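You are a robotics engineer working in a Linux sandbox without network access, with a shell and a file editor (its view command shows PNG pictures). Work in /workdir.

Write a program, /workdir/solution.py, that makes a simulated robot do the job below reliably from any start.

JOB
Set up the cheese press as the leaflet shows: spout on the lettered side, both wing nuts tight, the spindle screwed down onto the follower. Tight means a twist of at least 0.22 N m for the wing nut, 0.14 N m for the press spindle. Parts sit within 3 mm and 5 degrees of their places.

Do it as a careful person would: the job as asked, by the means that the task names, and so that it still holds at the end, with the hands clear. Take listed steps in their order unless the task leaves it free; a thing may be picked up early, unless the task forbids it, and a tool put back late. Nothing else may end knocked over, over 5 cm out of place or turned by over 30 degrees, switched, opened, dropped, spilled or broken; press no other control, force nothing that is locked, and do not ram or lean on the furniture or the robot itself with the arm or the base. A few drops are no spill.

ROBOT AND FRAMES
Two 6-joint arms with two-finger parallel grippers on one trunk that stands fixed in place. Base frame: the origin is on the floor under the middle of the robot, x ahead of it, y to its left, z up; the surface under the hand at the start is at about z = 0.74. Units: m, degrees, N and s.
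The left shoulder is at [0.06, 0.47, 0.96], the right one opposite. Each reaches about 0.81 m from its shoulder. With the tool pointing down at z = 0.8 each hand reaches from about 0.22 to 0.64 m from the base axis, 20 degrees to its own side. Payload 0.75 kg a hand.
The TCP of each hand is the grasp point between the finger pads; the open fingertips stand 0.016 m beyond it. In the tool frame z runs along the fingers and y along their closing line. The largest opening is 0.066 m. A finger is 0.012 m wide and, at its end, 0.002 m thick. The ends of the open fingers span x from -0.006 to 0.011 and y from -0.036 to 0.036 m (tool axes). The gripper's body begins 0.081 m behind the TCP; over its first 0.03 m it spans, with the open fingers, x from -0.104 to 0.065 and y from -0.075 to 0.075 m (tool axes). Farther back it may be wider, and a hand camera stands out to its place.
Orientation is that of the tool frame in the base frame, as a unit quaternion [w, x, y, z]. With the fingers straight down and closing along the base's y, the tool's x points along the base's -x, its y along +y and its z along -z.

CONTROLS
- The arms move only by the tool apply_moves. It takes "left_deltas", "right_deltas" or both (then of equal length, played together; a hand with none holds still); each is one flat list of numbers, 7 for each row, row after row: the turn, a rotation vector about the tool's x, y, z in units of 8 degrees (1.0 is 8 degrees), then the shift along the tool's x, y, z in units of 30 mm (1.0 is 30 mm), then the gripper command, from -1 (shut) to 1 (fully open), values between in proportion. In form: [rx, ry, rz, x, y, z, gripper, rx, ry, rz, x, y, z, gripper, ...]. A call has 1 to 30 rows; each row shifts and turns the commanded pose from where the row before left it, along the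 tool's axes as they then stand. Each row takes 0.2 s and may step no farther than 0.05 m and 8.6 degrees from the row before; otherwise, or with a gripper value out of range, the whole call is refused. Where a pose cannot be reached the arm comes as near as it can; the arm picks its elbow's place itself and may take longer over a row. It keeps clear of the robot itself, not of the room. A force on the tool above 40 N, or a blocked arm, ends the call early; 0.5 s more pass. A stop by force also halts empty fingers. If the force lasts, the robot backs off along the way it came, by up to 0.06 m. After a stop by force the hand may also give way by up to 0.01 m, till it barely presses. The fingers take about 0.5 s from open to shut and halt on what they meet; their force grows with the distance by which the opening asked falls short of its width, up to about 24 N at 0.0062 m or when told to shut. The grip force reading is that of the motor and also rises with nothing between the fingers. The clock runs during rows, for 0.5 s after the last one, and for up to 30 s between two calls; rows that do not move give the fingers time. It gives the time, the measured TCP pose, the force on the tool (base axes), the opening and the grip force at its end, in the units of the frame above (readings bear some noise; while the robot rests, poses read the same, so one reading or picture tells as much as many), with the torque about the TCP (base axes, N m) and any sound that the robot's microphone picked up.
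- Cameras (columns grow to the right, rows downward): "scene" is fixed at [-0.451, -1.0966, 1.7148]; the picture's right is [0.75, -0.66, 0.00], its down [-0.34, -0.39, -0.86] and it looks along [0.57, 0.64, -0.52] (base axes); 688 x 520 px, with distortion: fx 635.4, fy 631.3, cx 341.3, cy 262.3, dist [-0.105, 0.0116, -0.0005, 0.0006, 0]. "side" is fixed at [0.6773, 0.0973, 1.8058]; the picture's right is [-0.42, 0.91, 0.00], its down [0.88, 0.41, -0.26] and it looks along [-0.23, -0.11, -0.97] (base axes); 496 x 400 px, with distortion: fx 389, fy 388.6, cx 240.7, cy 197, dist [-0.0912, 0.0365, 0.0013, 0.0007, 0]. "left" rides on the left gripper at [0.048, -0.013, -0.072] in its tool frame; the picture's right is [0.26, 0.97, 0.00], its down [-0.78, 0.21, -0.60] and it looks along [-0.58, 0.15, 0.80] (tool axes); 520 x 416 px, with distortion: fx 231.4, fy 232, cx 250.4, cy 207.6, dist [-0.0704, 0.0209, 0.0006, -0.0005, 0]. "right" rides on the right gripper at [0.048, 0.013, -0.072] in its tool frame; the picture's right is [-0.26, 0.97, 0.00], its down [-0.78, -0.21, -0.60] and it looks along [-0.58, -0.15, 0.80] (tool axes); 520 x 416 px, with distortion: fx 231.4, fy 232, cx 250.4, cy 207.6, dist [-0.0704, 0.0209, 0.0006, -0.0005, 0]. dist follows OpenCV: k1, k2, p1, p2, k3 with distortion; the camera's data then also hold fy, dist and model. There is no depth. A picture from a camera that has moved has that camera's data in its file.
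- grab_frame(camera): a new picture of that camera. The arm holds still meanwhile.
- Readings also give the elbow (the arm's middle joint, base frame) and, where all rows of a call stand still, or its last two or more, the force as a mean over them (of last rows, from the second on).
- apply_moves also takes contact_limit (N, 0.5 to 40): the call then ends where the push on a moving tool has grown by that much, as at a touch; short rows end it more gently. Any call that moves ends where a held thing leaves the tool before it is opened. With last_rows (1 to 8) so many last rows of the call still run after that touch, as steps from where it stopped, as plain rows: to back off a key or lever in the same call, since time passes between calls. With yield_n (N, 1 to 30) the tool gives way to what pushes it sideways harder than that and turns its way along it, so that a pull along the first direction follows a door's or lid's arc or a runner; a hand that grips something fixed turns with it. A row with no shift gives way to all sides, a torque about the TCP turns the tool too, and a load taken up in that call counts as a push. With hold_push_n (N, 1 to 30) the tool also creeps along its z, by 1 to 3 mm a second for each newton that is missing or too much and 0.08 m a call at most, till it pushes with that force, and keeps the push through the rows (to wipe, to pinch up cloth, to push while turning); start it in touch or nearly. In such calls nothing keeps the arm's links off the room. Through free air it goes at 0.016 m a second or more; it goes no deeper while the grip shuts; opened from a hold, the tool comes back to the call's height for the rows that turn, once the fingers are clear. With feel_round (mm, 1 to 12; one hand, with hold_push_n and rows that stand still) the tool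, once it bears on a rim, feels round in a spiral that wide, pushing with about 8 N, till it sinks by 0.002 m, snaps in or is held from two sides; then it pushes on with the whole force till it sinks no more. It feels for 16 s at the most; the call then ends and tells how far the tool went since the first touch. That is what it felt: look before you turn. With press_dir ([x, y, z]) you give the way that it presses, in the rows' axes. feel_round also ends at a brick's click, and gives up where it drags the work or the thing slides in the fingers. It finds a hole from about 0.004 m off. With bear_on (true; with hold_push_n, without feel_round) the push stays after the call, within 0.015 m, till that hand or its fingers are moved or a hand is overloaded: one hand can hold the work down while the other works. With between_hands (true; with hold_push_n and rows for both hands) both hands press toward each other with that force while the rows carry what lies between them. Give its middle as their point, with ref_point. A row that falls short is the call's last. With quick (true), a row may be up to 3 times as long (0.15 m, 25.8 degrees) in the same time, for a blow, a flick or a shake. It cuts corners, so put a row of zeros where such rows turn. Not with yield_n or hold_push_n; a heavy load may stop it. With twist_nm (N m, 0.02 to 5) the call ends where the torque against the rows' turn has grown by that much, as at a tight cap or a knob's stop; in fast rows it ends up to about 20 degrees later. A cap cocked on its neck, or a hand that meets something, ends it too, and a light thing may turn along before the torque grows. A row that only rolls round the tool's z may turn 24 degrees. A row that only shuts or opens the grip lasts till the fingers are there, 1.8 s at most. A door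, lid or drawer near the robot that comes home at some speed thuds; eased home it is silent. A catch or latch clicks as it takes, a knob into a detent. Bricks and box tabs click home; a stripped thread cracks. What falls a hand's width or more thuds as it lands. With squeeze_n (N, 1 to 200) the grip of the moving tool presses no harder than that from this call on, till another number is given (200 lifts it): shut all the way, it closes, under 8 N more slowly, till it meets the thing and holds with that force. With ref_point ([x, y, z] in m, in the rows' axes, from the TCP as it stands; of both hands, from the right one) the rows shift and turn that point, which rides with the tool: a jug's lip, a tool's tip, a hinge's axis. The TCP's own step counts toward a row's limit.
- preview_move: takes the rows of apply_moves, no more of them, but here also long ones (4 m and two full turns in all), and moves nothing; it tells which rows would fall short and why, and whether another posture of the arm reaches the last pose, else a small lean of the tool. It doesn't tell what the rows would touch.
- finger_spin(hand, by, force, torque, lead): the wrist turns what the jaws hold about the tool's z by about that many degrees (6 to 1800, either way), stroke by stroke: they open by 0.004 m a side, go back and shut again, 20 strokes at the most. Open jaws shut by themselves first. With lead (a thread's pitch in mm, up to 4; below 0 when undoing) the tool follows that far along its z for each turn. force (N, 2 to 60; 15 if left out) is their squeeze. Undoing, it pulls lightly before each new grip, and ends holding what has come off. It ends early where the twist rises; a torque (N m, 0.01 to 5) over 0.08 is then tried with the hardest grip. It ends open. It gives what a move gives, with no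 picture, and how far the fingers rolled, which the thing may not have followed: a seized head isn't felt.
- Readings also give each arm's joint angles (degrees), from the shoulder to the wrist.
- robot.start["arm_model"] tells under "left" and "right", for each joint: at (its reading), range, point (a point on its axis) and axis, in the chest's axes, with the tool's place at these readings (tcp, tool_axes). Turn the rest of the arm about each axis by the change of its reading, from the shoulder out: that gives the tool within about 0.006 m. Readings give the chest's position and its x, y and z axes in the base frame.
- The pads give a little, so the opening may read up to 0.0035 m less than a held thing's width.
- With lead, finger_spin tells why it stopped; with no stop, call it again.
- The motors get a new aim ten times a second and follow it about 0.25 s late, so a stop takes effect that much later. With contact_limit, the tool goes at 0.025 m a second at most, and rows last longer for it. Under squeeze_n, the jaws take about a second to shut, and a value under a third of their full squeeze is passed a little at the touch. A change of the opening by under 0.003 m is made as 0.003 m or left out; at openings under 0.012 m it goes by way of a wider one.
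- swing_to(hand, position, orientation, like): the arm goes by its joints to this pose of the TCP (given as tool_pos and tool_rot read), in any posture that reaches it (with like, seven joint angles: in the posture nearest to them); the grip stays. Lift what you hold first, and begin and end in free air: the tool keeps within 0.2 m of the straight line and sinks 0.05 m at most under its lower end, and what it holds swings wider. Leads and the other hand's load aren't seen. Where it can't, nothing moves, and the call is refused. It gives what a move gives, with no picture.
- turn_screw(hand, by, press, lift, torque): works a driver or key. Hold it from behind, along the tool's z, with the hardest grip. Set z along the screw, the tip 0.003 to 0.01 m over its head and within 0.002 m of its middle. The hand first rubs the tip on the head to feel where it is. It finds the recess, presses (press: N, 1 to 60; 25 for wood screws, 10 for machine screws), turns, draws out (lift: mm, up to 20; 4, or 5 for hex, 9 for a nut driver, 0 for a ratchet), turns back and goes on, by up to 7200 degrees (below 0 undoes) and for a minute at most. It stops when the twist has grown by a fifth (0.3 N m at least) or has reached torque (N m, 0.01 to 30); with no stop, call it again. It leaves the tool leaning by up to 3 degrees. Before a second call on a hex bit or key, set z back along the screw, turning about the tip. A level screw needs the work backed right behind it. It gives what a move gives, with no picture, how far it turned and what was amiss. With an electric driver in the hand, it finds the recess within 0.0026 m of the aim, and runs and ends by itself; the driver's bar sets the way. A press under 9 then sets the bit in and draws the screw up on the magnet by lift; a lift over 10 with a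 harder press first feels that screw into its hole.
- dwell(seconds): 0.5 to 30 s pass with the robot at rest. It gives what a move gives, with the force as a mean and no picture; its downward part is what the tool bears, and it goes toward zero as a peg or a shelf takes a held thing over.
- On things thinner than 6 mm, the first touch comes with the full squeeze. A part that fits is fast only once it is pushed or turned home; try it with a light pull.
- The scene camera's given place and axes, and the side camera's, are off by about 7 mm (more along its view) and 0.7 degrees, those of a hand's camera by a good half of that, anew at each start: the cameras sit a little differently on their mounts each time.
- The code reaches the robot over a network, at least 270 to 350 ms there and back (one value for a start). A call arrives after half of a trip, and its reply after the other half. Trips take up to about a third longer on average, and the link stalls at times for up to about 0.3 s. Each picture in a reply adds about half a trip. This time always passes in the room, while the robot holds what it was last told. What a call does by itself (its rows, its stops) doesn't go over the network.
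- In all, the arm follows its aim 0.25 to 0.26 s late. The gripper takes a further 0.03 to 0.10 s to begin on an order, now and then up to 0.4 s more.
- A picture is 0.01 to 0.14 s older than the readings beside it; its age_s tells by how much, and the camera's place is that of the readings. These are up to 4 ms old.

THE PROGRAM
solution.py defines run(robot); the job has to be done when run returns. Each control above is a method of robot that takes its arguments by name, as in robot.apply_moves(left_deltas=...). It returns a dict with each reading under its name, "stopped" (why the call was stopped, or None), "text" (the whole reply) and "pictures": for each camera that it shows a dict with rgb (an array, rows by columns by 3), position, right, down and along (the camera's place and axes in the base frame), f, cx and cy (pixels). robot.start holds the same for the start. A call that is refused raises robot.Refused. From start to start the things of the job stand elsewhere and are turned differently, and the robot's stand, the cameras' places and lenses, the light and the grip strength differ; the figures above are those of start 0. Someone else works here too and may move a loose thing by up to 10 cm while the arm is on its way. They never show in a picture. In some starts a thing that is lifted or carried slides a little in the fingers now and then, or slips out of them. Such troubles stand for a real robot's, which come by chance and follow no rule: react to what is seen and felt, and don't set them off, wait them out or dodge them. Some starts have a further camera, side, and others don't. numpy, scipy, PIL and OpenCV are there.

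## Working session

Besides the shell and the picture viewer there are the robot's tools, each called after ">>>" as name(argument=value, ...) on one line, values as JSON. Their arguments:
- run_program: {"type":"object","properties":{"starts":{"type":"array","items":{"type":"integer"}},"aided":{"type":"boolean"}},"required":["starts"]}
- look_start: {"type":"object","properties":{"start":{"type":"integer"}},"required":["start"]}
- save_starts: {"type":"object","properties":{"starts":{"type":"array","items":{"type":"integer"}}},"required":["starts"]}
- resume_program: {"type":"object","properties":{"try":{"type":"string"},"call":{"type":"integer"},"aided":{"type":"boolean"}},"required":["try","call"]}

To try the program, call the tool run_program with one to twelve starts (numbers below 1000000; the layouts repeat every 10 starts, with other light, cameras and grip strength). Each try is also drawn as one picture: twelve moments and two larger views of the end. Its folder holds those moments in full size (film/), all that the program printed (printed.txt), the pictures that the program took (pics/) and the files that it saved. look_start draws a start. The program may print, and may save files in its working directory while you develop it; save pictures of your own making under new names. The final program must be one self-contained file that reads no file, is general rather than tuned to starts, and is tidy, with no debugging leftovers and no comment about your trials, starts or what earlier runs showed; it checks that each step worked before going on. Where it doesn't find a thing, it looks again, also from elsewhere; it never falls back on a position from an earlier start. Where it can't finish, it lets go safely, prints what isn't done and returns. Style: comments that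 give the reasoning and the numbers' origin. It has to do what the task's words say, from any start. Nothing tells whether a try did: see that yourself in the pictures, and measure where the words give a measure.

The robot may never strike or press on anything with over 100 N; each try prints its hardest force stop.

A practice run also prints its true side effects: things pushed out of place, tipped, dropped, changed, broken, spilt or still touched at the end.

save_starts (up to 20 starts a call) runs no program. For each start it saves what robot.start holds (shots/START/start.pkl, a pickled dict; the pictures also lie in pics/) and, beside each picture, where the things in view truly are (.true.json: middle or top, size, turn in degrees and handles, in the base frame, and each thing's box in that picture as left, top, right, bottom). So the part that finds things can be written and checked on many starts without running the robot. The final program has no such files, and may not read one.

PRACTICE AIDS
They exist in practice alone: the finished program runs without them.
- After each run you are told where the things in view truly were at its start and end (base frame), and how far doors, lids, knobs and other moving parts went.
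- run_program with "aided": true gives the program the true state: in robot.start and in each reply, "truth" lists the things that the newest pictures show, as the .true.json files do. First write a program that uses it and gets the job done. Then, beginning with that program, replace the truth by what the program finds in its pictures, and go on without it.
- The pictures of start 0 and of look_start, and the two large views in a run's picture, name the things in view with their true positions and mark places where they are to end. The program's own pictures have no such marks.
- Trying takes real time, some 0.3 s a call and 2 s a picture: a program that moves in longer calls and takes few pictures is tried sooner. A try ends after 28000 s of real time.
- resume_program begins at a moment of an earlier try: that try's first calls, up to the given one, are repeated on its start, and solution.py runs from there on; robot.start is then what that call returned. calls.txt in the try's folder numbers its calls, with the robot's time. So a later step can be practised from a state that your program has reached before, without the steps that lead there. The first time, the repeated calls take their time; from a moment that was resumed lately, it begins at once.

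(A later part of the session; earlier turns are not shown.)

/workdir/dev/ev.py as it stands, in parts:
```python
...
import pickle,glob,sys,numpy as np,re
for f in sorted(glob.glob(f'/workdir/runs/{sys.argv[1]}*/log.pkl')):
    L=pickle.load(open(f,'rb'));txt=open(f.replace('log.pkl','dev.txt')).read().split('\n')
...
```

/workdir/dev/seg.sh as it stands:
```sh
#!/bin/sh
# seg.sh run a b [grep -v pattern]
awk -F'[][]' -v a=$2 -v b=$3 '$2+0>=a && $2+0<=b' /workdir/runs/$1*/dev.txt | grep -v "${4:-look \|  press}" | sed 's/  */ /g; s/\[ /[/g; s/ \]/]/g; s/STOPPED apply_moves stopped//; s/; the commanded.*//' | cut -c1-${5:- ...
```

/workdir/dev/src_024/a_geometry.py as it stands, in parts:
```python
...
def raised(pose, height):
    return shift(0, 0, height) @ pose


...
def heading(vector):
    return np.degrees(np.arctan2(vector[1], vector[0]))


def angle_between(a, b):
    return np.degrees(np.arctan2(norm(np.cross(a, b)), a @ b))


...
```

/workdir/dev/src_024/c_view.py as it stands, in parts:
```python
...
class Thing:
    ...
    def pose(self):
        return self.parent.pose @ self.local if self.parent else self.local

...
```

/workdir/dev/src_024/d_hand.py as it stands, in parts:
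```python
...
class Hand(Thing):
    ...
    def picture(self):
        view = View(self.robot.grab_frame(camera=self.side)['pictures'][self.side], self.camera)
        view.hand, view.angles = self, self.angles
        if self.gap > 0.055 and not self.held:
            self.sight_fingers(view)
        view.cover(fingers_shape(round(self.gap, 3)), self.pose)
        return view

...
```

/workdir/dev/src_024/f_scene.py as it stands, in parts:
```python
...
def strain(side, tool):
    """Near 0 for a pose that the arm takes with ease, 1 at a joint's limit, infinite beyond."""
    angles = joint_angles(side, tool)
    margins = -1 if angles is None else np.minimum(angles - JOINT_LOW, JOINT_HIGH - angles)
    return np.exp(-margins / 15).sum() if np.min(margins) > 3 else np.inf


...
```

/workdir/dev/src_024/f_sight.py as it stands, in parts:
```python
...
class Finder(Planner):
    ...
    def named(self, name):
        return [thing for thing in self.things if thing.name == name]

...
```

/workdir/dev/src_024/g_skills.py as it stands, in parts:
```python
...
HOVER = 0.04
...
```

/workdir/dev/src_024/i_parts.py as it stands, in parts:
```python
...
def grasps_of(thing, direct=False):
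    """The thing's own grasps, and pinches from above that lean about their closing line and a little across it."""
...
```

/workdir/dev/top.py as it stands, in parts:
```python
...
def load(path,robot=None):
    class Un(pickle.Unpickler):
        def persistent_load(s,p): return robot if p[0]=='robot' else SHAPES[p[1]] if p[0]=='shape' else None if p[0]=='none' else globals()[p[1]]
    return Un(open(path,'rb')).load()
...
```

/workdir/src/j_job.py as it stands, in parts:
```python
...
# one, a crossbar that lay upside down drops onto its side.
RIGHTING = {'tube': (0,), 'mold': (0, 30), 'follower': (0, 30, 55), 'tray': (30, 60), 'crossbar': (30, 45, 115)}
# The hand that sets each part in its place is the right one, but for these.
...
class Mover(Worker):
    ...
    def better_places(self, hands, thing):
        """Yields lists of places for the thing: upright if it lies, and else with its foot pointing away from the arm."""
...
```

```bash
cd /workdir/dev; cat > rel2.py <<'E'
# rel2.py RUN: mean true offsets of tray, mold, follower against the base between checkpoints
import pickle,glob,sys,re,numpy as np
for f in sorted(glob.glob(f'/workdir/runs/{sys.argv[1]}*/log.pkl')):
    L=pickle.load(open(f,'rb'));cp=[(m[1],int(m[2])) for m in re.finditer(r'CHECKPOINT (\w+) call (\d+)',open(f.replace('log.pkl','dev.txt'),errors='ignore').read())]+[('end',len(L))]
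    rows=[]
    for i,(n,k,r) in enumerate(L):
        T={t['name'].split()[-1]:t for t in r.get('truth') or []}
        if 'base' not in T or n!='grab_frame': continue
        b=T['base'];a=np.radians(b['yaw']);R=np.array([[np.cos(a),np.sin(a)],[-np.sin(a),np.cos(a)]])
        rows.append((i,{nm:R@(np.array(T[nm]['centre'][:2])-b['centre'][:2])*1000 for nm in ('tray','mold','follower') if nm in T},(T['tray']['yaw']-b['yaw']+180)%360-180 if 'tray' in T else np.nan,np.r_[np.array(b['centre'][:2])*1000,b['yaw']]))
    print(f.split('/')[-2]);seen=False
    for name,c in cp:
        seen|=name=='filled'
        if not seen: continue
        w=[r for r in rows if r[0]<c][-3:]
        o=lambda nm:np.mean([r[1][nm] for r in w if nm in r[1]] or [[np.nan]*2],0).round(1)
        print(f'  {name:8s}',o('tray')+[0,21.3],round(w[-1][2]),o('mold'),o('follower'),'base',w[-1][3].round(0))
E
python3 rel2.py "024_start5[0456]"; python3 rel2.py "022_start4[267]"
```

```text
024_start50
  filled   [-0.6 -0.7] 1 [0. 0.] [-0.4  1. ] base [360. -57. -38.]
  near     [-0.6 -0.7] 1 [0. 0.] [-0.4  1. ] base [360. -57. -38.]
  tube1    [-1.6  0.1] 1 [-0.6  0.8] [-1.2  1.6] base [360. -58. -37.]
  tubes    [-1.6  0.1] 1 [-0.6  0.8] [-1.2  1.6] base [360. -58. -37.]
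  bar      [-1.6  0.1] 1 [-0.6  0.8] [-1.2  1.6] base [360. -58. -37.]
  washer1  [-1.6  0.1] 1 [-0.6  0.8] [-1.2  1.6] base [360. -58. -37.]
  washers  [-1.6  0.1] 1 [-0.6  0.8] [-1.2  1.6] base [360. -58. -37.]
  end      [ 0.6 -2. ] 0 [-0.9 -2.7] [-2.2 -2.3] base [333. -61. -27.]
024_start54
  filled   [ 0.5 -0.2] 1 [ 1.3 -1.6] [ 0.1 -2.2] base [349. -60. 151.]
  near     [ 0.5 -0.2] 1 [ 1.3 -1.6] [ 0.1 -2.2] base [349. -60. 151.]
  tube1    [ 0.5 -0.2] 1 [ 1.  -1.7] [ 0.1 -2.2] base [349. -60. 151.]
  tubes    [ 0.5 -0.2] 1 [ 1.  -1.7] [ 0.1 -2.2] base [349. -60. 151.]
  bar      [ 0.5 -0.2] 1 [ 0.5 -0.9] [-0.4 -1.4] base [349. -59. 151.]
  washer1  [ 0.5 -0.2] 1 [ 0.5 -0.9] [ 0.1 -2.2] base [349. -59. 151.]
  washers  [ 0.5 -0.2] 1 [ 0.5 -0.9] [ 0.1 -2.2] base [349. -59. 151.]
  nut1     [ 0.5 -0.2] 1 [ 0.5 -0.9] [-0.8 -2.7] base [349. -59. 151.]
  nuts     [ 0.1 -0.2] 0 [ 0.9 -1.8] [ 0.1 -2.2] base [348. -60. 152.]
  spindle  [ 0.6 -1.1] 0 [ 0.9 -1.8] [ 0.1 -2.2] base [348. -60. 152.]
  end      [ 0.6 -1.1] 0 [ 0.9 -1.8] [ 0.1 -2.2] base [348. -60. 152.]
024_start55
  filled   [-0.6  0.3] 0 [-0.  2.] [-0.3 -0. ] base [281. -95.  89.]
  near     [-0.6  0.3] 0 [-0.  2.] [-0.3 -0. ] base [281. -95.  89.]
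  tube1    [0.  0.3] 0 [0.6 2. ] [0.7 0. ] base [281. -96.  89.]
  tubes    [-0.6  0.3] 0 [-0.  2.] [0. 0.] base [281. -95.  89.]
  bar      [-0.6  0.3] 0 [-0.  2.] [0. 0.] base [281. -95.  89.]
  washer1  [-0.6  0.3] 0 [-0.  2.] [0. 0.] base [281. -95.  89.]
  washers  [-0.6  0.3] 0 [-0.  2.] [0. 0.] base [281. -95.  89.]
  nut1     [-0.6  0.3] 0 [1. 1.] [0. 0.] base [281. -97.  89.]
  end      [-0.6  0.3] 0 [1. 1.] [0. 0.] base [281. -97.  89.]
024_start56
  filled   [-1.2  0.5] 1 [-1.4  0.3] [0.3 1.4] base [353. -18. -32.]
  near     [-1.2  0.5] 1 [-1.4  0.3] [0.3 1.4] base [353. -18. -32.]
  tube1    [-1.2  0.5] 1 [-1.4  0.3] [0.3 1.4] base [353. -18. -32.]
  tubes    [-1.2  0.5] 0 [-0.8 -0.5] [0.3 1.4] base [353. -18. -32.]
  bar      [-1.2  0.5] 0 [-0.8 -0.5] [0.3 1.4] base [353. -18. -32.]
  washer1  [-1.2  0.5] 0 [-0.8 -0.5] [0.3 1.4] base [353. -18. -32.]
  washers  [-1.2  0.5] 0 [-0.8 -0.5] [0.3 1.4] base [353. -18. -32.]
  end      [-1.7 -1.5] -1 [-1.2 -2.5] [-1.9 -3.8] base [333. -33. -19.]
022_start42
  filled   [ 0.2 -0.1] -1 [ 0.4 -2.2] [-0.9 -3.2] base [351. -35. 142.]
  near     [ 0.2 -0.1] -1 [ 0.4 -2.2] [-0.9 -3.2] base [351. -35. 142.]
  tube1    [ 0.2 -0.1] -1 [ 0.4 -2.2] [-1.1 -3.4] base [351. -35. 142.]
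  tubes    [ 0.  -1.5] -1 [ 0.3 -3.6] [-1.3 -4.8] base [350. -36. 142.]
  bar      [ 0.  -1.5] -1 [ 0.3 -3.6] [-1.3 -4.8] base [350. -36. 142.]
  washer1  [ 0.  -1.5] -1 [ 0.3 -3.6] [-1.3 -4.8] base [350. -36. 142.]
  washers  [ 0.  -1.5] -1 [ 0.3 -3.6] [-1.3 -4.8] base [350. -36. 142.]
  nut1     [ 0.  -1.5] -1 [ 0.3 -3.6] [-1.3 -4.8] base [352. -37. 142.]
  end      [ 0.6 -0.7] -1 [ 2.  -2.3] [ 1.2 -2.9] base [340. -25. 139.]
022_start46
  filled   [-0.6 -0.3] -1 [-0.2  2.2] [-1.6  2.5] base [352.  -9. -32.]
  near     [-1.2  0.3] -1 [-0.6  3. ] [-2.  4.] base [318. -68.   1.]
  tube1    [-1.4  0.3] -1 [-0.9  3. ] [-2.9  4.1] base [318. -68.   1.]
  tubes    [-0.4  0.3] -1 [0.1 3. ] [-1.9  4. ] base [317. -68.   1.]
  bar      [-1.   0.3] -1 [-0.6  3. ] [-2.6  4. ] base [318. -68.   1.]
  washer1  [-1.4  0.3] -1 [-0.9  3. ] [-2.9  4.1] base [318. -68.   1.]
  washers  [-1.4  0.3] -1 [-0.9  3. ] [-2.9  4.1] base [318. -68.   1.]
  nut1     [-1.4  0.3] -1 [-0.9  3.4] [-2.6  4. ] base [317. -68.   1.]
  nuts     [-1.2  0.6] -1 [-1.  4.] [-2.   4.4] base [320. -71.   0.]
  spindle  [-0.8  1.3] -1 [-0.  4.] [-0.4  5.3] base [320. -72.  -2.]
  end      [-0.8  1.3] -1 [-0.  4.] [-0.4  5.3] base [320. -72.  -2.]
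022_start47
  filled   [-0.3 -0.9] 1 [-1.   0.9] [0.7 1.3] base [342. -30. -35.]
  near     [-0.3 -0.9] 1 [-1.   0.9] [0.7 1.3] base [342. -30. -35.]
  tube1    [-0.3 -0.9] 1 [-0.6  0.8] [0.8 0.6] base [342. -30. -35.]
  tubes    [-0.3 -0.9] 1 [-0.6  0.8] [0.8 0.6] base [342. -30. -35.]
  bar      [-0.3 -0.9] 1 [-0.6  0.8] [0.8 0.6] base [342. -30. -35.]
  washer1  [-0.3 -0.9] 1 [-0.6  0.8] [0.8 0.6] base [342. -30. -35.]
  washers  [-0.3 -0.9] 1 [-0.6  0.8] [0.8 0.6] base [342. -30. -35.]
  nut1     [-0.3 -0.9] 0 [-0.8  0.6] [0.6 0.8] base [342. -29. -35.]
  nuts     [-0.3 -0.9] 0 [-0.8  0.6] [0.3 1.9] base [342. -29. -35.]
  spindle  [-0.5 -0.6] 0 [-0.5  2.5] [0.1 3.3] base [343. -29. -35.]
  end      [-0.5 -0.6] 0 [-0.5  2.5] [0.1 3.3] base [343. -29. -35.]
```

```bash
cd /workdir; for r in runs/024_start5[013456] runs/022_start4[0-7]; do echo "== $r"; grep -a -B12 "seated \(mold\|tray\|foll\)" $r/dev.txt | grep -a "peck\|seated" | sed 's/  */ /g; s/\[ /[/g; s/TRUE.*//' | awk '{printf "%s | ", $0} /seated/{print ""}' | cut -c1-220; done; python3 dev/rel2.py "02[24]_start[45]?" | grep -a "start\|filled"
```

```text
== runs/024_start50
[266] peck [-0.9 0.1 -1.4] [0.1 -0.4 0.3] | [269] peck [1.4 -1. 0.5] [-0.3 -0.7 -0.2] | [272] peck [-0.1 0.6 -0.7] [-0.1 -0.6 -0.2] | [278] seated tray [2. 0.2 0.2] [0.1 -0.5 -0.4]  | 
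[313] peck [1.2 0.2 -0. ] [0.1 -0.5 -0.4] | [316] peck [0.6 0.6 0.1] [0. -0.6 -0.1] | [319] peck [0.3 0.3 -0.2] [0. -0.3 -0. ] | [325] seated mold [-0.6 1.1 -0.8] [-0.1 -0. -179.7]  | 
[363] peck [-1.6 1.5 -0.6] [-0.2 1.7 1.1] | [366] peck [-1.9 0.9 0.6] [-0.2 0.5 0.7] | [369] peck [-1.5 -0. -0. ] [-0.6 -0.2 -1.3] | [375] seated follower [-1.6 -0.6 -1.1] [0.7 2.7 179. ]  | 
== runs/024_start51
[180] peck [1.1 -0.3 2.1] [-0. -0.2 0. ] | [183] peck [0.2 -0.9 -0.4] [0.2 -0.2 0.4] | [186] peck [-0.2 0.6 -0.6] [0. -0.3 -0.1] | [192] seated tray [0.3 -0.2 -0.6] [-0. 0.2 -0.3]  | 
[213] peck [-0.3 0.9 -0.4] [0.1 -0. -0.4] | [216] peck [1.6 1. -0.2] [0.2 -0.1 0.1] | [219] peck [-0.6 0.2 -0.1] [-0.1 0. -0.1] | [225] seated mold [2.1 0.2 -0.3] [-0.3 -0. -150.1]  | 
[254] peck [0.1 -0.5 1.3] [0.4 0.1 -0.3] | [257] peck [1.1 -0.1 -0.4] [0.5 -0. -0.5] | [260] peck [0.2 -0.3 -0.2] [0.3 0. -0.4] | [266] seated mold [0.7 1. -0.9] [-0.3 -0.2 -150.6]  | 
[295] peck [-0.7 -1.1 1.4] [-1. -0.4 0.8] | [298] peck [-0.9 -0.1 1. ] [-0.3 -0.2 0. ] | [301] peck [-0.4 -0.1 0.5] [-0.7 0.7 1. ] | [307] seated follower [0. 0.6 -0.9] [-0. -2.2 150.5]  | 
== runs/024_start53
[173] peck [0.3 2.1 -3.9] [0.5 -0.1 -0.3] | [176] peck [-0.5 -0.3 1.7] [0.4 -0.2 0.1] | [179] peck [-0.5 0.2 0.6] [0.2 -0.1 0.3] | [185] seated tray [-0.4 -0.1 -0.3] [0.1 -0.3 0.5]  | 
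[207] peck [-1.1 -0.4 -1.4] [-0. 0.2 -0.2] | [210] peck [0.6 -0.5 1.2] [0. 0.2 0.3] | [216] seated mold [1.3 0.3 0.6] [0.1 -0.2 75.3]  | 
[261] peck [-0.9 -0.6 12.1] [-1.3 -0.2 0.5] | [264] peck [-3.2 -2.5 5.2] [-7. 1.9 0.4] | [267] peck [-0.9 0.3 1.5] [-2.2 0.1 -0.7] | [273] seated follower [0.4 -0.8 -2.1] [2.2 -1.6 -150.9]  | 
== runs/024_start54
[448] peck [0.6 0.5 -0.5] [0.6 0.1 -0. ] | [451] peck [1.1 0.8 -0.3] [0.6 0.2 0. ] | [454] peck [0.2 0.4 -0.5] [0.7 0.2 0. ] | [460] seated tray [0.3 -0.1 -0.6] [-0.8 -0.6 0.7]  | 
[484] peck [0.3 0.3 0.1] [-0.1 0.1 0.7] | [487] peck [0. 1. 0.1] [0.2 0.2 -0.1] | [490] peck [-0.4 -0.2 -0. ] [0. -0. -0.6] | [496] seated mold [1.5 0.4 -0.3] [0.7 0.2 -120.5]  | 
[535] peck [-1.9 1.1 -0.4] [-0.1 -0.3 0.3] | [538] peck [-1.4 0.9 -0.3] [-0.2 -0.1 -0. ] | [541] peck [-0.2 0.1 -0.5] [-0.4 0. -0.3] | [547] seated follower [1. 0.8 -1.8] [0.4 1.5 -135.2]  | 
== runs/024_start55
[256] peck [0.3 1.1 -1.2] [0. -0.2 -0.2] | [259] peck [-0.2 0.1 1.3] [-0.3 -0.3 0.2] | [262] peck [-0.4 -0.5 0.1] [-0.1 -0.4 0.2] | [268] seated tray [-1.3 0. 0. ] [0.2 -0.1 0.3]  | 
[302] peck [-0.1 -1.2 0.2] [-0.3 -0.1 0.2] | [305] peck [0.4 0.2 0.6] [-0.5 0.1 0.4] | [308] peck [0.3 -0.2 1.2] [-0.2 -0.3 -0.3] | [314] seated mold [-1. -0.2 0.5] [-0.2 -0.7 104.8]  | 
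[351] peck [-0.1 -1.1 1. ] [-0.4 -0.4 0.1] | [354] peck [-0.8 -0.5 1.2] [-0.1 -0.3 -0. ] | [357] peck [-0.1 -0.4 1.1] [-0.4 -0.3 -0. ] | [363] seated follower [-1. -0. -0.4] [-0.2 1.4 75. ]  | 
== runs/024_start56
[179] peck [-0.5 0.5 0.1] [-0.2 -0.2 -0.3] | [182] peck [0.7 -0.8 0.3] [-0.5 -0.1 -0. ] | [185] peck [0.4 -0.4 0.4] [-0.6 -0.1 0.4] | [191] seated tray [0.7 -0.9 -0.4] [0.2 -0.2 -0. ]  | 
[232] peck [-0.8 0.5 -0.1] [-0.1 -0.2 -0.3] | [235] peck [0.9 0.3 -0.4] [0.3 -0.2 -0.1] | [238] peck [-0.6 0.1 -0.6] [-0. -0.3 -0.2] | [244] seated mold [-1.2 0.4 -1. ] [0. -0.6 104.9]  | 
[282] peck [1.8 3.2 1.8] [4.7 -6.8 -2. ] | [285] peck [-0.4 -0.9 -0.8] [0.8 -2.8 -1.1] | [288] peck [-1.3 0.2 0.3] [-0.1 -0.6 -0.3] | [294] seated follower [-1.6 -0.2 -1.3] [1.5 1.8 -150.2]  | 
== runs/022_start40
[173] peck [-0.7 -1.8 0.1] [-0.6 0.2 -0.2] | [176] peck [-0.1 1.2 -0.2] [0.2 -0.1 0.1] | [179] peck [-0.7 0.2 -0.3] [-0. -0.2 0. ] | [185] seated tray [-0.4 -0.8 0. ] [-0.1 -0. 0.4]  | 
[210] peck [-1.8 -0.2 -0.6] [0. -0.1 -0.3] | [213] peck [0.9 -0.7 0.6] [-0.2 0.2 0.1] | [216] peck [0. -0.3 1.3] [0.1 -0.1 0.1] | [222] seated mold [0.8 -0.5 1.5] [0. 0.1 -44.9]  | 
[252] peck [0.2 -1.3 0.1] [-1.5 0.7 0.4] | [255] peck [-1.9 -1.1 0.7] [-0.3 0.2 -0.3] | [258] peck [0.2 0.2 0.4] [-1.9 0.2 -0.3] | [264] seated follower [-0.3 2.2 0.8] [-1.6 0.3 73.1]  | 
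== runs/022_start41
[169] peck [0.4 0.3 -1.2] [0. 0. 0.8] | [172] peck [0.8 -0.4 -1.1] [-0.2 -0.1 -0.3] | [175] peck [0.3 0.4 -1. ] [-0.1 0.2 -0.2] | [181] seated tray [-0.6 0.5 -0.2] [0.2 -0. -0.5]  | 
[202] peck [-0.3 -0.8 -0.9] [-0.3 0.2 -0.6] | [205] peck [1.9 0.1 0.2] [-0.1 -0.2 0.3] | [208] peck [-0.2 -0.1 0.1] [0.1 0.2 0. ] | [214] seated mold [1.4 1.6 -1.9] [2.1 -0.7 -104.8]  | 
[240] peck [-0.9 0.7 1.3] [0.3 0.2 -0. ] | [243] peck [0.7 -1.5 0.4] [-0. 0.2 -0.5] | [246] peck [0.7 -0.2 0.1] [-0.2 0. -0.3] | [252] seated mold [0.3 -0.1 0.3] [0.3 -0.2 -105.6]  | 
[280] peck [-0.1 -0.8 -0.4] [-0.3 0.2 -0.2] | [283] peck [-2.5 -2.7 -0.3] [-1.2 1.4 0.8] | [286] peck [0.4 -0.4 0.6] [-0.6 0.2 -0. ] | [292] seated follower [-0.8 0.1 -0.3] [1.6 0.5 -75.1]  | 
== runs/022_start42
[226] peck [0.5 -0.6 0.5] [-0.4 -0.2 0.2] | [229] peck [1.3 -0.2 0.4] [-0.1 -0.1 -0. ] | [232] peck [-0.4 -0.2 0.5] [-0.2 -0.1 -0.2] | [238] seated tray [0.4 0.3 0.8] [0.4 -0. 0.1]  | 
[270] peck [-1.7 -1.1 0.5] [0.3 0.4 -0.4] | [273] peck [1.9 0.9 0.6] [0. 0.5 1.5] | [276] peck [-0.3 0.3 0.4] [0. 0.4 -0.4] | [282] seated mold [0.8 0.9 0.5] [-0.4 -1.1 179.8]  | 
[320] peck [1.8 0.2 1. ] [-0.3 -0.6 -0.1] | [323] peck [1.1 2.2 0.7] [0.3 -2. -0.8] | [326] peck [1.1 3. 1.8] [-1. 1.3 -0.1] | [332] seated follower [-1.5 -2.7 0.2] [1.6 -0.5 89.8]  | 
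== runs/022_start43
[315] peck [-0.2 -1. 2.2] [-0.2 -0. 0.2] | [318] peck [-0.7 -0.5 2.3] [-0.5 0. -0.3] | [321] peck [-0.2 0.7 2.1] [-0.3 -0.2 -0.1] | [327] seated tray [1.4 -0.1 1.4] [-0.1 0.3 -0.4]  | 
[357] peck [-0.7 -0.6 2. ] [0.5 0.4 0.1] | [360] peck [0.5 -1.2 1.7] [0.3 0.3 0.2] | [363] peck [-0.1 -0.6 1.4] [0.3 0.2 0.4] | [369] seated mold [-0.3 -0.7 1.4] [0.1 0.2 45.5]  | 
[401] peck [1. 1.4 0.9] [-0.4 0.3 -0.1] | [404] peck [-0.1 -2.5 1. ] [-0.5 -0.2 -0.4] | [407] peck [0.2 0.7 1.4] [-1.9 0.6 -0. ] | [413] seated follower [-0.3 -1.4 -0.2] [-1. -2.3 -165. ]  | 
== runs/022_start44
[181] peck [0.9 0.8 0.2] [-0.2 -0.2 -0.8] | [184] peck [-1.1 0.9 0.6] [-0.1 -0.5 0.4] | [187] peck [0.3 -0.6 1. ] [0.1 -0.4 0.2] | [193] seated tray [-0.6 -0.4 0.9] [0.4 0.3 0.5]  | 
[241] peck [0.1 -1.3 -0.5] [-0. -0.2 0. ] | [244] peck [-0.8 -0.9 -0.2] [0.1 -0.2 -0.1] | [247] peck [-0.5 0.6 -0.2] [0. -0.2 -0.3] | [253] seated mold [1.4 -0.4 -0.2] [-0. 0.5 149.8]  | 
[286] peck [-0.8 -1.3 1.5] [-0.7 -0.3 0.2] | [289] peck [-0.2 -3.1 0.2] [-1.1 0.7 0.7] | [292] peck [-0. 0.1 0.3] [-1.3 0.5 0.6] | [298] seated follower [-1. -0.8 0.3] [0.9 0.6 -44.7]  | 
== runs/022_start45
[226] peck [0.7 1. -0. ] [-0.1 -0.5 -0.4] | [229] peck [-1.1 -0.3 -0.1] [-0.1 -0.4 -0. ] | [232] peck [0.5 -0.3 0.1] [-0.2 -0.5 0.1] | [238] seated tray [0. -0.2 0.4] [0.3 0. 0.1]  | 
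[270] peck [-0.5 -1.8 1.9] [-0.2 -0.4 -0.1] | [273] peck [2.4 -0.2 1.3] [-0.3 -0.3 0.5] | [276] peck [-0.2 -0.7 1.4] [-0.1 -0.5 0.2] | [282] seated mold [-0.2 0.1 0.7] [0.2 -0.1 -164.9]  | 
[323] peck [-0.9 0.5 1.6] [0.1 -0.6 -0.8] | [326] peck [-0.6 -0.8 1.8] [-0.2 -0.5 -0.5] | [329] peck [0.6 -0.1 1.4] [0. -0.6 -0.4] | [335] seated follower [-0.1 -0.3 0.4] [-0.8 -0.3 -105.5]  | 
== runs/022_start46
[189] peck [0.9 1.1 -1.6] [0.2 -0.3 1. ] | [192] peck [-0.2 -0.5 -1.1] [0.1 -0.3 -0.6] | [195] peck [-0.3 -0.6 -1. ] [0.1 -0.1 -0.1] | [201] seated tray [0.4 -1.3 -0.6] [-0.1 -0.2 -0.5]  | 
[227] peck [1.3 -0.5 -0.4] [0.3 -0.5 -0.5] | [230] peck [0.2 -0.7 1.9] [-0.3 -0.1 0.3] | [233] peck [-0.4 0.3 0.5] [0.2 0.1 -0.1] | [239] seated mold [-1.1 -2.3 -0.7] [0.1 2.7 90.3]  | 
[274] peck [1.9 0.2 1.4] [-0.4 0. -0.6] | [277] peck [-1.6 -1.1 1. ] [-0.3 -0.3 -1.3] | [280] peck [1.5 -0.6 1. ] [-0.3 -0.3 -1.3] | [286] seated mold [1.6 0.5 1. ] [-0.1 -0.7 88.6]  | 
[314] peck [0. 0.4 0.2] [-0.2 0.1 -0. ] | [317] peck [0.2 -4.6 -0. ] [-1.1 1. 0.1] | [320] peck [-0.5 0.3 1. ] [-1. -2.3 -0.9] | [326] seated follower [-0.9 1.5 0.7] [-0.2 -1.6 -74.8]  | 
== runs/022_start47
[201] peck [-0.7 -1.5 0.5] [-0.4 -0.6 0. ] | [204] peck [-0.2 1.4 -0.3] [-0. -0.4 0.1] | [207] peck [1.2 -0.8 -0.1] [-0.2 -1. 0.3] | [213] seated tray [1.5 -0.2 -0.3] [-0.1 -0.3 0.3]  | 
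[238] peck [0.4 0. 0.3] [0.2 -0.1 0.1] | [241] peck [-0.4 -0.8 0.7] [-0.3 0.1 0.1] | [244] peck [0.5 -0.6 0.6] [-0. -0.2 0.1] | [250] seated mold [0.1 -0.1 0.8] [0.1 0.2 0.3]  | 
[281] peck [1.6 1.5 1.1] [5. -5.7 -1.3] | [284] peck [1.6 -2.4 3. ] [-3.6 2.6 0. ] | [287] peck [-0.2 -0.5 0.9] [-0.8 -0.4 0.5] | [293] seated follower [1.4 0.8 0.8] [2.2 0.2 -149.7]  | 
022_start40
  filled   [ 0.1 -0.9] 0 [0.2 1.4] [-0.1  2.4] base [355. -44. -36.]
022_start41
  filled   [0.2 0.2] 0 [ 1.1 -1.7] [-0.7 -2. ] base [354. -55. 148.]
022_start42
  filled   [ 0.2 -0.1] -1 [ 0.4 -2.2] [-0.9 -3.2] base [351. -35. 142.]
022_start43
  filled   [ 0.2 -1.7] 0 [-0.2 -1.4] [0. 0.] base [350. -45. -35.]
022_start44
  filled   [-0.3  1.5] 1 [-0.8 -0.6] [-1.3 -1.5] base [344. -51. 140.]
022_start45
  filled   [-0.6 -0.7] 0 [-0.  1.] [0.6 1. ] base [ 287. -108.   89.]
022_start46
  filled   [-0.6 -0.3] -1 [-0.2  2.2] [-1.6  2.5] base [352.  -9. -32.]
022_start47
  filled   [-0.3 -0.9] 1 [-1.   0.9] [0.7 1.3] base [342. -30. -35.]
022_start48
022_start49
024_start50
  filled   [-0.6 -0.7] 1 [0. 0.] [-0.4  1. ] base [360. -57. -38.]
024_start51
  filled   [0.4 1.5] 0 [0. 0.] [-0.1 -1.4] base [350. -48. 138.]
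024_start52
024_start53
  filled   [ 0.8 -1.5] 0 [-1.5 -1.3] [-0.2  0.3] base [353. -39. -40.]
024_start54
  filled   [ 0.5 -0.2] 1 [ 1.3 -1.6] [ 0.1 -2.2] base [349. -60. 151.]
024_start55
  filled   [-0.6  0.3] 0 [-0.  2.] [-0.3 -0. ] base [281. -95.  89.]
024_start56
  filled   [-1.2  0.5] 1 [-1.4  0.3] [0.3 1.4] base [353. -18. -32.]
024_start57
024_start58
024_start59
```

```bash
cd /workdir/dev; cat top.py | head -30; cat > rel3.py <<'E'
from top import *
import glob,pickle,re
for run in sys.argv[1:]:
    f=glob.glob(f'/workdir/runs/{run}*/log.pkl')[0];L=pickle.load(open(f,'rb'))
    cp=[(m[1],int(m[2])) for m in re.finditer(r'CHECKPOINT (\w+) call (\d+)',open(f.replace('log.pkl','dev.txt'),errors='ignore').read())]
    print(run)
    for name,c in cp:
        if name not in('mold','filled','tubes','washers','nuts'): continue
        J=load(f.replace('log.pkl',name+'.state'))
        T={}
        for n,k,r in L[:c]:
            for t in r.get('truth') or []: T[t['name'].split()[-1]]=t
        b=T['base'];a=np.radians(b['yaw']);R=np.array([[np.cos(a),np.sin(a)],[-np.sin(a),np.cos(a)]])
        o=lambda nm:(R@(np.array(T[nm]['centre'][:2])-b['centre'][:2])*1000).round(1)
        print(f'  {name:8s}',*[f"{nm} bel {(J.named(nm)[0].local[:3,3]*1000).round(1)} true {o(nm)}" for nm in('mold','follower') if J.named(nm)[0].parent],'yaw',T['mold']['yaw'],b['yaw'],'tips',[(t.local[:2,3]*1000).round(1) for t in J.tips])
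print(T['mold'],T['base'])
E
python3 rel3.py 024_start54 024_start55 024_start56 022_start42 022_start46
```

```text
# top.py RUN:STATE ... : plan views of saved states
from devlib import *
class Dev(Job): pass
def load(path,robot=None):
    class Un(pickle.Unpickler):
        def persistent_load(s,p): return robot if p[0]=='robot' else SHAPES[p[1]] if p[0]=='shape' else None if p[0]=='none' else globals()[p[1]]
    return Un(open(path,'rb')).load()
def plan_view(things,tag='',extra=()):
    s=450;im=np.full((int(.8*s),int(1.4*s),3),255,np.uint8)
    px=lambda p:np.c_[(0.7-p[:,1])*s,(0.92-p[:,0])*s].round().astype(np.int32)
    for side in SHOULDER:
        for r in (.552,.59,.69): cv2.circle(im,tuple(map(int,px(SHOULDER[side][None])[0])),int(r*s),(220,220,220))
    cv2.line(im,*[tuple(map(int,q)) for q in px(np.array([[PLATFORM_EDGE,-.6],[PLATFORM_EDGE,.6]]))],(0,0,0))
    for name,pose,col in [(t.name,t.pose,(0,0,0)) for t in things]+list(extra):
        sk=place(pose,SHAPES[name].skin)[:,:2];cv2.polylines(im,[px(sk[ConvexHull(sk).vertices])],True,col)
        cv2.putText(im,name[:3],tuple(map(int,px(sk.mean(0)[None])[0]-[10,-3])),0,.35,(200,0,0))
        if name=='base': cv2.circle(im,tuple(map(int,px(place(pose,np.array([[0,-.08,0]])))[0])),3,(0,0,255),-1)
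    cv2.putText(im,tag,(4,14),0,.5,(0,0,200));return im
if __name__=='__main__':
    mont([plan_view(load(glob.glob(f'/workdir/runs/{a.split(":")[0]}*/{a.split(":")[1]}.state')[0]).things,a) for a in sys.argv[1:]],'/workdir/v/top.png',3,1)
024_start54
  mold     mold bel [ 1.5  0.4 38.2] true [ 1.4 -0.4] yaw 17.0 151.0 tips [array([-95.2,  -0.2]), array([95.2, -0.2])]
  filled   mold bel [ 1.7  0.2 38.1] true [ 1.  -1.7] follower bel [ 1.   0.8 95.2] true [ 0.1 -2.2] yaw 17.0 151.0 tips [array([-95.1,  -0.1]), array([95.2, -0.1])]
  tubes    mold bel [ 1.4 -0.2 38.6] true [ 1.  -1.7] follower bel [ 1.   0.8 95.5] true [ 0.1 -2.2] yaw 17.0 151.0 tips [array([-94.9,   0.1]), array([95.2, -0.1])]
  washers  mold bel [ 1.4 -0.3 38.8] true [ 0.5 -0.9] follower bel [ 1.   0.7 95.6] true [ 0.1 -2.2] yaw 17.0 151.0 tips [array([-95. ,   0.1]), array([95.1, -0.1])]
  nuts     mold bel [ 1.3 -0.4 38.8] true [ 0.9 -1.8] follower bel [ 0.9  0.6 95.6] true [ 0.1 -2.2] yaw 17.0 152.0 tips [array([-95.1,  -0.1]), array([95.1,  0. ])]
024_start55
  mold     mold bel [-1.  -0.2 39. ] true [-2. -1.] yaw -148.0 89.0 tips [array([-94.9,  -0. ]), array([95., -0.])]
  filled   mold bel [-1.3 -0.4 39.4] true [-0.  2.] follower bel [-1.  -0.  96.6] true [0. 0.] yaw -147.0 89.0 tips [array([-95.,  -0.]), array([95.,  0.])]
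  tubes    mold bel [-1.4 -0.4 39.5] true [-0.  2.] follower bel [-0.8 -0.1 96.8] true [0. 0.] yaw -147.0 89.0 tips [array([-95.,  -0.]), array([95. , -0.1])]
  washers  mold bel [-1.4 -0.4 39.5] true [-0.  2.] follower bel [-0.8  0.1 97.1] true [0. 0.] yaw -147.0 89.0 tips [array([-95.,  -0.]), array([95. , -0.1])]
024_start56
  mold     mold bel [-1.2  0.4 37.5] true [-1.4  0.3] yaw 33.0 -32.0 tips [array([-95.,  -0.]), array([95.,  0.])]
  filled   mold bel [-1.7  0.3 38.2] true [-1.4  0.3] follower bel [-1.6 -0.2 95.7] true [0.3 1.4] yaw 31.0 -32.0 tips [array([-95.,   0.]), array([94.9,  0.1])]
  tubes    mold bel [-1.5  0.1 38.7] true [-0.8 -0.5] follower bel [ 0.6  0.9 96.6] true [0.3 1.4] yaw 31.0 -32.0 tips [array([-94.9,   0. ]), array([95. , -0.1])]
  washers  mold bel [-1.5  0.1 38.7] true [-0.8 -0.5] follower bel [ 0.6  0.9 96.6] true [0.3 1.4] yaw 31.0 -32.0 tips [array([-94.9,  -0. ]), array([95., -0.])]
022_start42
  mold     mold bel [ 0.8  0.9 39. ] true [0.2 1.4] yaw -26.0 142.0 tips [array([-95. ,  -0.1]), array([95. , -0.1])]
  filled   mold bel [ 0.5  0.7 39.1] true [ 0.4 -2.2] follower bel [-1.5 -2.7 97.2] true [-1.1 -3.4] yaw -26.0 142.0 tips [array([-95. ,  -0.1]), array([95. , -0.1])]
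  tubes    mold bel [ 0.4  0.5 39.1] true [ 0.3 -3.6] follower bel [-1.7 -3.3 97.4] true [-1.3 -4.8] yaw -25.0 142.0 tips [array([-95. ,  -0.1]), array([95., -0.])]
  washers  mold bel [ 0.3  0.4 38.9] true [ 0.3 -3.6] follower bel [-1.9 -3.6 97.5] true [-1.3 -4.8] yaw -25.0 142.0 tips [array([-95.1,  -0.2]), array([95.,  0.])]
022_start46
  mold     mold bel [ 1.6  0.5 39.5] true [0.3 1.4] yaw 23.0 -32.0 tips [array([-95.1,   0.1]), array([95.1,  0.2])]
  filled   mold bel [ 1.   0.5 39.4] true [-0.2  2.2] follower bel [-0.9  1.5 97.7] true [-1.6  2.5] yaw 23.0 -32.0 tips [array([-95.1,   0.1]), array([95.1,  0.3])]
  tubes    mold bel [ 0.9  0.5 39.3] true [0.1 3. ] follower bel [-1.2  1.3 97.6] true [-1.9  4. ] yaw 56.0 1.0 tips [array([-95.1,   0.1]), array([95.1,  0.2])]
  washers  mold bel [ 1.1  0.6 39.1] true [-0.9  3. ] follower bel [-1.5  1.6 97.2] true [-2.9  4.1] yaw 56.0 1.0 tips [array([-95.1,   0.1]), array([95.1,  0.1])]
  nuts     mold bel [ 1.1  0.6 39.1] true [-1.  4.] follower bel [-1.5  1.7 97.2] true [-2.  5.] yaw 55.0 0.0 tips [array([-95.1,   0. ]), array([95.1,  0.1])]
{'name': 'cheese mold', 'centre': [0.319, -0.067, 0.821], 'size': [0.096, 0.096, 0.085], 'yaw': 55.0, 'tilt': 0, 'foot_top_z': [0.779, 0.864]} {'name': 'cheese press base', 'centre': [0.32, -0.071, 0.843], 'size': [0.24, 0.16, 0.206], 'yaw': 0.0, 'tilt': 0, 'foot_top_z': [0.74, 0.945]}
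```

```bash
cd /workdir; sh dev/seg.sh 024_start55 805 900 "look \|  press" 200 | head -20;  sh dev/seg.sh 024_start50 673 704 "look \|  press" 200 | head -20; cat dev/off.py | head -60; cd dev; python3 top.py 024_start55:nut1 024_start50:washers 024_start54:washers
```

```text
[805] at nut 182.9 [-0.8 0.7 0.8] 0.0658 TRUE [0.279, -0.192] z183-206 yaw-167 tilt0
[805] t 1696.9
[805] CHECKPOINT nut1 call 805
[810] TROUBLE no grasp for the nut 
[813] TROUBLE no grasp for the nut 
[816] TROUBLE no grasp for the nut 
[819] TROUBLE no grasp for the nut 
[822] TROUBLE no grasp for the nut 
[822] Traceback (most recent call last):
[822] end 2662 s real 306 cpu
[673] at washer 177.4 [-2.2 -1.3 -1.4] 0.066 TRUE [0.435, -0.116] z179-184 yaw74 tilt0
[673] seated washer [-0.8 0.4 -1.4] [10.9 -2.1 119.4] TRUE [0.435, -0.116] z179-184 yaw74 tilt0
[673] t 1453.4
[673] CHECKPOINT washers call 673
[677] TAKE nut right lean 5 [17.6787 26.8143 116.5622 -2.946 38.607 -35.8843]
[688] took 0.0445 [0.8 0. 1.8] [5.4 3.5 -0.2]
[696] at nut 218.1 [-0.7 -1.6 -1.6] 0.0445 TRUE [0.285, 0.0] z218-243 yaw114 tilt2
[699] at nut 207.6 [0.5 -1.1 2.3] 0.0445 TRUE [0.287, 0.001] z208-232 yaw114 tilt1
[699] peck [-0.1 0.4 -0.] [0.1 -0.8 0.4]
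[704] at nut 204.3 [-0.2 -2.4 10.7] 0.0445 TRUE [0.288, 0.001] z205-229 yaw114 tilt3
[704] pressed [-0.7 0.2 -1.3] [-0.7 3.6 -1.8]
# loads the dev build offline with a kinematic stand-in robot; pictures are blank, so only logic is tested
import sys,os,numpy as np
import tempfile;os.chdir(tempfile.mkdtemp(prefix='off'))
exec(compile(open('/workdir/solution.py').read(),'solution.py','exec'))
class Fake:
    Refused=KeyError
    def __init__(s): s.start={};s.J=None
    def reply(s):
        r=dict(stopped=None,text='',t=0)
        for h,M in s.pose.items():
            r[h+'_tool_pos']=M[:3,3].tolist();r[h+'_tool_rot']=np.roll(Rotation.from_matrix(M[:3,:3]).as_quat(),1).tolist();q=joint_angles(h,M)
            r[h+'_joint angles']=np.insert(q*JOINT_SIGN[h],2,0).tolist();r[h+'_finger_gap']=s.gap[h];r[h+'_wrist_force']=[0,0,0];r[h+'_ft_torque']=[0,0,.5*(getattr(s,'n',0)>2)]
        return r
    def apply_moves(s,**k):
        for hand in s.J.hands:
            h=hand.side
            if h+'_deltas' in k:
                for row in np.reshape(k[h+'_deltas'],(-1,7)):
                    assert norm(row[3:6])*.03<.05 and (norm(row[:3])*8<8.6 or norm(row[:2])<1e-6 and abs(row[2])<=3.0001),row
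                    s.cmd[h]=s.cmd[h]@nudged(np.eye(4),np.r_[row[3:6]*.03,np.radians(row[:3]*8)]);s.gap[h]=max(.033*(row[6]+1),s.width)
                if 'feel_round' in k: s.cmd[h]=raised(s.cmd[h],-.008)
                q=joint_angles(h,s.cmd[h]);s.pose[h]=chain(h,q+hand.friction(q)[0])[2]
        return s.reply()
_fr=Hand.friction
Hand.friction=lambda s,a:(_fr(s,a)[0],np.zeros(6)+1e-4)
F=Fake();F.width=0;_load=load_state
def load_state(robot,path):
    J=F.J=_load(robot,path);F.pose={h.side:chain(h.side,h.angles)[2] for h in J.hands};F.cmd={h.side:chain(h.side,h.command)[2] for h in J.hands};F.gap={h.side:h.gap for h in J.hands};exec(os.environ.get('PRE',''),globals(),dict(J=J));return J
class V: pass
def look(s,hand,*a,view=None):
    v=V();v.fits={t:1 for t in s.things};v.hand=hand;v.eye=hand.camera.pose[:3,3];return v
Dev.look=look;_take=Dev.take
def take(s,hand,thing,grasp,*a,**k): F.width=grasp.width;_take(s,hand,thing,grasp,*a,**k)
Dev.take=take
_drag=Dev.drag
def drag(s,*a): F.width=.006;_drag(s,*a)
Dev.drag=drag
def find(s,hand,thing):
    thing.lost=False
    if thing.name in RIGHTING and angle_between(thing.pose[:3,2],Z)<62: thing.local=shift(*thing.pose[:2,3],TABLE)@turn(Z,heading(thing.pose[:3,0]))
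    if thing.name=='nut' and angle_between(thing.pose[:3,2],Z)<40: thing.local=shift(*thing.pose[:2,3],TABLE)@turn(Z,heading(thing.pose[:3,0]))
Dev.find=find
def locate(s,thing,rod,screw):
    F.width=0;F.n=0;s.attach(thing,s.base,NUDGED,s.seat(rod,screw.seat)@turn(Z,30));return True
Dev.locate=locate
_roll=Hand.roll
def roll(s,*a,**k):
    F.n+=bool(k);r=_roll(s,*a,**k);return 'twist' if F.n>2 else r
Hand.roll=roll
run(F);print(open('dev.txt').read()[-int(sys.argv[1]) if len(sys.argv)>1 else -2500:])
```

View /workdir/v/top.png

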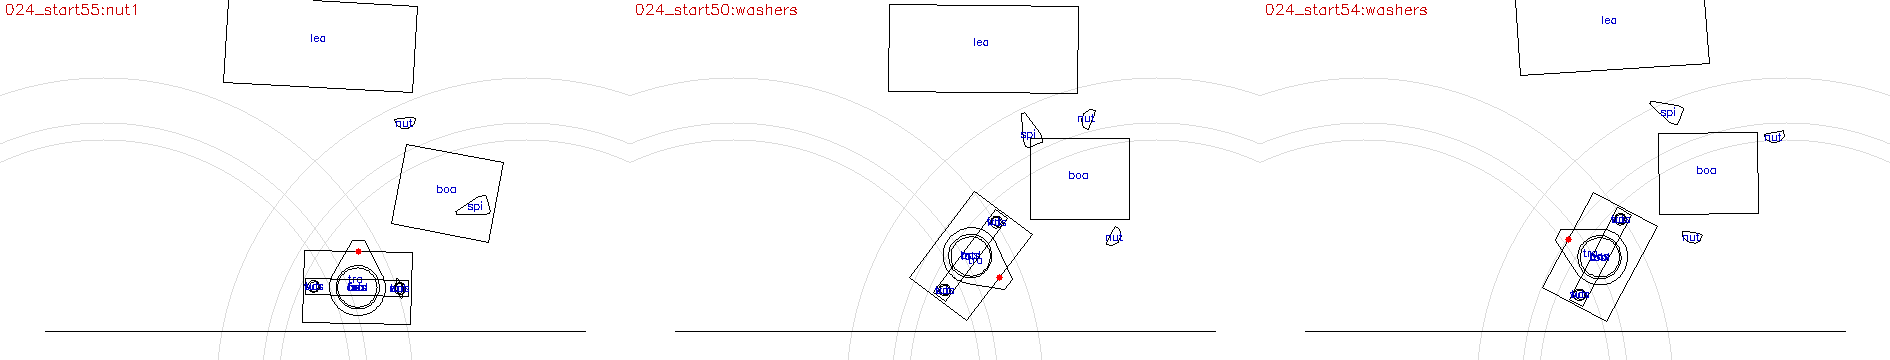

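```bash
cd /workdir/dev; cat > u2.py <<'E'
from top import *
J=load('/workdir/runs/024_start55/nut1.state')
nut=[t for t in J.named('nut') if not t.parent][0];h=J.right
print(nut.pose.round(3),angle_between(nut.pose[:3,2],Z))
G=grasps_of(nut);print(len(G),len(grasps_of(nut,True)))
for g in G:
    t=nut.pose@g.local
    print(g.width,round(angle_between(t[:3,2],-Z)),round(heading(t[:2,2])),round(strain('right',t),2),round(strain('right',raised(t,HOVER)),2),round(strain('left',t),2))
print([len(s) for s in J.better_places([h],nut)])
E
python3 u2.py | head -120; grep -a -n "def grasps_of" -A18 src_022/i_parts.py
```

```text
[[-0.064  0.006  0.998  0.636]
 [ 0.998 -0.004  0.064 -0.2  ]
 [ 0.005  1.    -0.006  0.748]
 [ 0.     0.     0.     1.   ]] 90.35016259724127
88 42
0.044 50 -176 inf inf inf
0.044 45 -176 inf inf inf
0.044 40 -176 inf inf inf
0.044 35 -176 inf inf inf
0.044 30 -176 inf inf inf
0.044 25 -176 inf inf inf
0.044 20 -176 inf inf inf
0.044 15 -176 inf inf inf
0.044 10 -176 inf inf inf
0.044 5 -176 inf inf inf
0.044 0 4 inf inf inf
0.044 5 4 inf inf inf
0.044 10 4 inf inf inf
0.044 15 4 inf inf inf
0.044 20 4 inf 1.44 inf
0.044 25 4 1.15 0.95 inf
0.044 30 4 0.97 0.78 inf
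0.044 35 4 0.95 0.74 inf
0.044 40 4 1.01 0.79 inf
0.044 45 4 1.09 0.87 inf
0.044 50 4 1.1 0.93 inf
0.044 50 4 1.11 0.94 inf
0.044 45 4 1.11 0.91 inf
0.044 40 4 1.06 0.85 inf
0.044 35 4 1.04 0.85 inf
0.044 30 4 1.12 0.94 inf
0.044 25 4 1.33 1.16 inf
0.044 20 4 inf 1.59 inf
0.044 15 4 inf inf inf
0.044 10 4 inf inf inf
0.044 5 4 inf inf inf
0.044 0 -176 inf inf inf
0.044 5 -176 inf inf inf
0.044 10 -176 inf inf inf
0.044 15 -176 inf inf inf
0.044 20 -176 inf inf inf
0.044 25 -176 inf inf inf
0.044 30 -176 inf inf inf
0.044 35 -176 inf inf inf
0.044 40 -176 inf inf inf
0.044 45 -176 inf inf inf
0.044 50 -176 inf inf inf
0.0145 50 94 inf inf inf
0.0145 45 94 inf inf inf
0.0145 40 94 inf inf inf
0.0145 35 94 inf inf inf
0.0145 30 94 inf inf inf
0.0145 25 94 inf inf inf
0.0145 20 94 inf inf inf
0.0145 15 94 inf inf inf
0.0145 10 94 inf inf inf
0.0145 5 94 inf inf inf
0.0145 0 -86 inf inf inf
0.0145 10 4 inf inf inf
0.0145 10 -176 inf inf inf
0.0145 5 -86 inf inf inf
0.0145 10 -86 inf inf inf
0.0145 15 -86 inf inf inf
0.0145 20 -86 inf inf inf
0.0145 25 -86 inf inf inf
0.0145 30 -86 inf inf inf
0.0145 35 -86 inf inf inf
0.0145 40 -86 inf inf inf
0.0145 45 -86 inf inf inf
0.0145 50 -86 inf inf inf
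0.0145 50 -86 inf inf inf
0.0145 45 -86 inf inf inf
0.0145 40 -86 inf inf inf
0.0145 35 -86 inf inf inf
0.0145 30 -86 inf inf inf
0.0145 25 -86 inf inf inf
0.0145 20 -86 inf inf inf
0.0145 15 -86 inf inf inf
0.0145 10 -86 inf inf inf
0.0145 5 -86 inf inf inf
0.0145 0 93 inf inf inf
0.0145 10 -176 inf inf inf
0.0145 10 4 inf inf inf
0.0145 5 94 inf inf inf
0.0145 10 94 inf inf inf
0.0145 15 94 inf inf inf
0.0145 20 94 inf inf inf
0.0145 25 94 inf inf inf
0.0145 30 94 inf inf inf
0.0145 35 94 inf inf inf
0.0145 40 94 inf inf inf
0.0145 45 94 inf inf inf
0.0145 50 94 inf inf inf
[21]
```

```bash
cd /workdir; sh dev/seg.sh 024_start53 1250 1400 "look \|  press" 200 | head -30; tail -25 runs/024_start53/dev.txt | cut -c1-200; sh dev/seg.sh 024_start53 460 520 "look \|  press" 200 | head -30
```

```text
[1254] at tube 202.1 [3.5 8.2 1.8] 0.0184 TRUE [0.28, 0.02] z204-328 yaw100 tilt1
[1254] pressed [0.5 -0.7 -3.4] [0.7 -0.3 -0.1]
[1255] TROUBLE the tube does not go into its place 
[1255] Traceback (most recent call last):
[1259] end 3121 s real 301 cpu
[1253] look 564 left  bas77 boa90 tra81 mol67 fol77 tub91
[1254] look 565 right  bas95 tra83 mol43 fol82 tub100
[1254]   at tube 202.1 [3.5 8.2 1.8] 0.0184 TRUE [0.28, 0.02] z204-328 yaw100 tilt1
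[1254] pressed [ 0.5 -0.7 -3.4] [ 0.7 -0.3 -0.1]
[1255] TROUBLE the tube does not go into its place 
[1255] Traceback (most recent call last):
  File "solution.py", line 2323, in run
    J.do(*s[1:]);say('t',robot.t);save_state(J,n)
    ~~~~^^^^^^^^
  File "solution.py", line 2217, in do
    self.insist(step, *spare[:1], *arguments)
    ~~~~~~~~~~~^^^^^^^^^^^^^^^^^^^^^^^^^^^^^^
  File "solution.py", line 2184, in insist
    return step(*arguments)
  File "solution.py", line 2055, in slip_on
    self.insert(thing, rod, ROD_TOP, *((ROD_TOP + 0.015 - top, 32) if thing.name == 'tube' else (height + 0.002, 8)))
    ~~~~~~~~~~~^^^^^^^^^^^^^^^^^^^^^^^^^^^^^^^^^^^^^^^^^^^^^^^^^^^^^^^^^^^^^^^^^^^^^^^^^^^^^^^^^^^^^^^^^^^^^^^^^^^^^^
  File "solution.py", line 2021, in insert
    landing.enter(mouth)
    ~~~~~~~~~~~~~^^^^^^^
  File "solution.py", line 1962, in enter
    raise Trouble(f'the {self.thing.name} does not go into its place')
<run_path>.Trouble: the tube does not go into its place

[1259] end 3121 s real 301 cpu
[463] at tube 207.9 [-2.5 -5.2 -2.5] 0.0185 TRUE [0.279, 0.019] z210-334 yaw-80 tilt1
[463] pressed [-0.5 -1.9 2.5] [0.9 -0.2 0.2]
[464] TROUBLE the tube does not go into its place 
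[470] down [-0.7 2. -2.4] [0.5 0.3 0.1] [0.8 0. 1.6] TRUE [0.482, -0.494] z0-125 yaw123 tilt1
[480] found 1 [0.4779 -0.4962 0.7378] TRUE [0.481, -0.491] z0-124 yaw123 tilt0
[481] TAKE tube right lean 2 [-4.8637 29.2318 104.0235 5.7978 45.7957 -79.6222]
[494] took 0.019 [0.4 -0. 2.9] [0. 0. -0.]
[503] at tube 213.2 [4. 8.8 2.4] 0.019 TRUE [0.281, 0.022] z213-338 yaw114 tilt0
[506] at tube 206.0 [6.9 15.4 2.9] 0.019 TRUE [0.279, 0.022] z206-331 yaw114 tilt0
[506] peck [-1.4 0.6 -1.3] [0.2 0.5 -0.]
[509] at tube 209.7 [5.7 13. 2.8] 0.019 TRUE [0.281, 0.021] z210-335 yaw114 tilt0
[509] peck [0.7 -0.5 2.3] [-0. 0.4 -0.2]
[515] at tube 202.4 [1.5 4.5 3.2] 0.019 TRUE [0.28, 0.021] z203-328 yaw114 tilt1
[515] pressed [0.3 0.5 -2.9] [0.8 -0.2 -0.]
[519] at tube 206.9 [6.6 13.8 3.3] 0.019 TRUE [0.282, 0.022] z208-332 yaw114 tilt0
[519] peck [1.8 0.8 -0.5] [0.2 0.3 -0.2]
```

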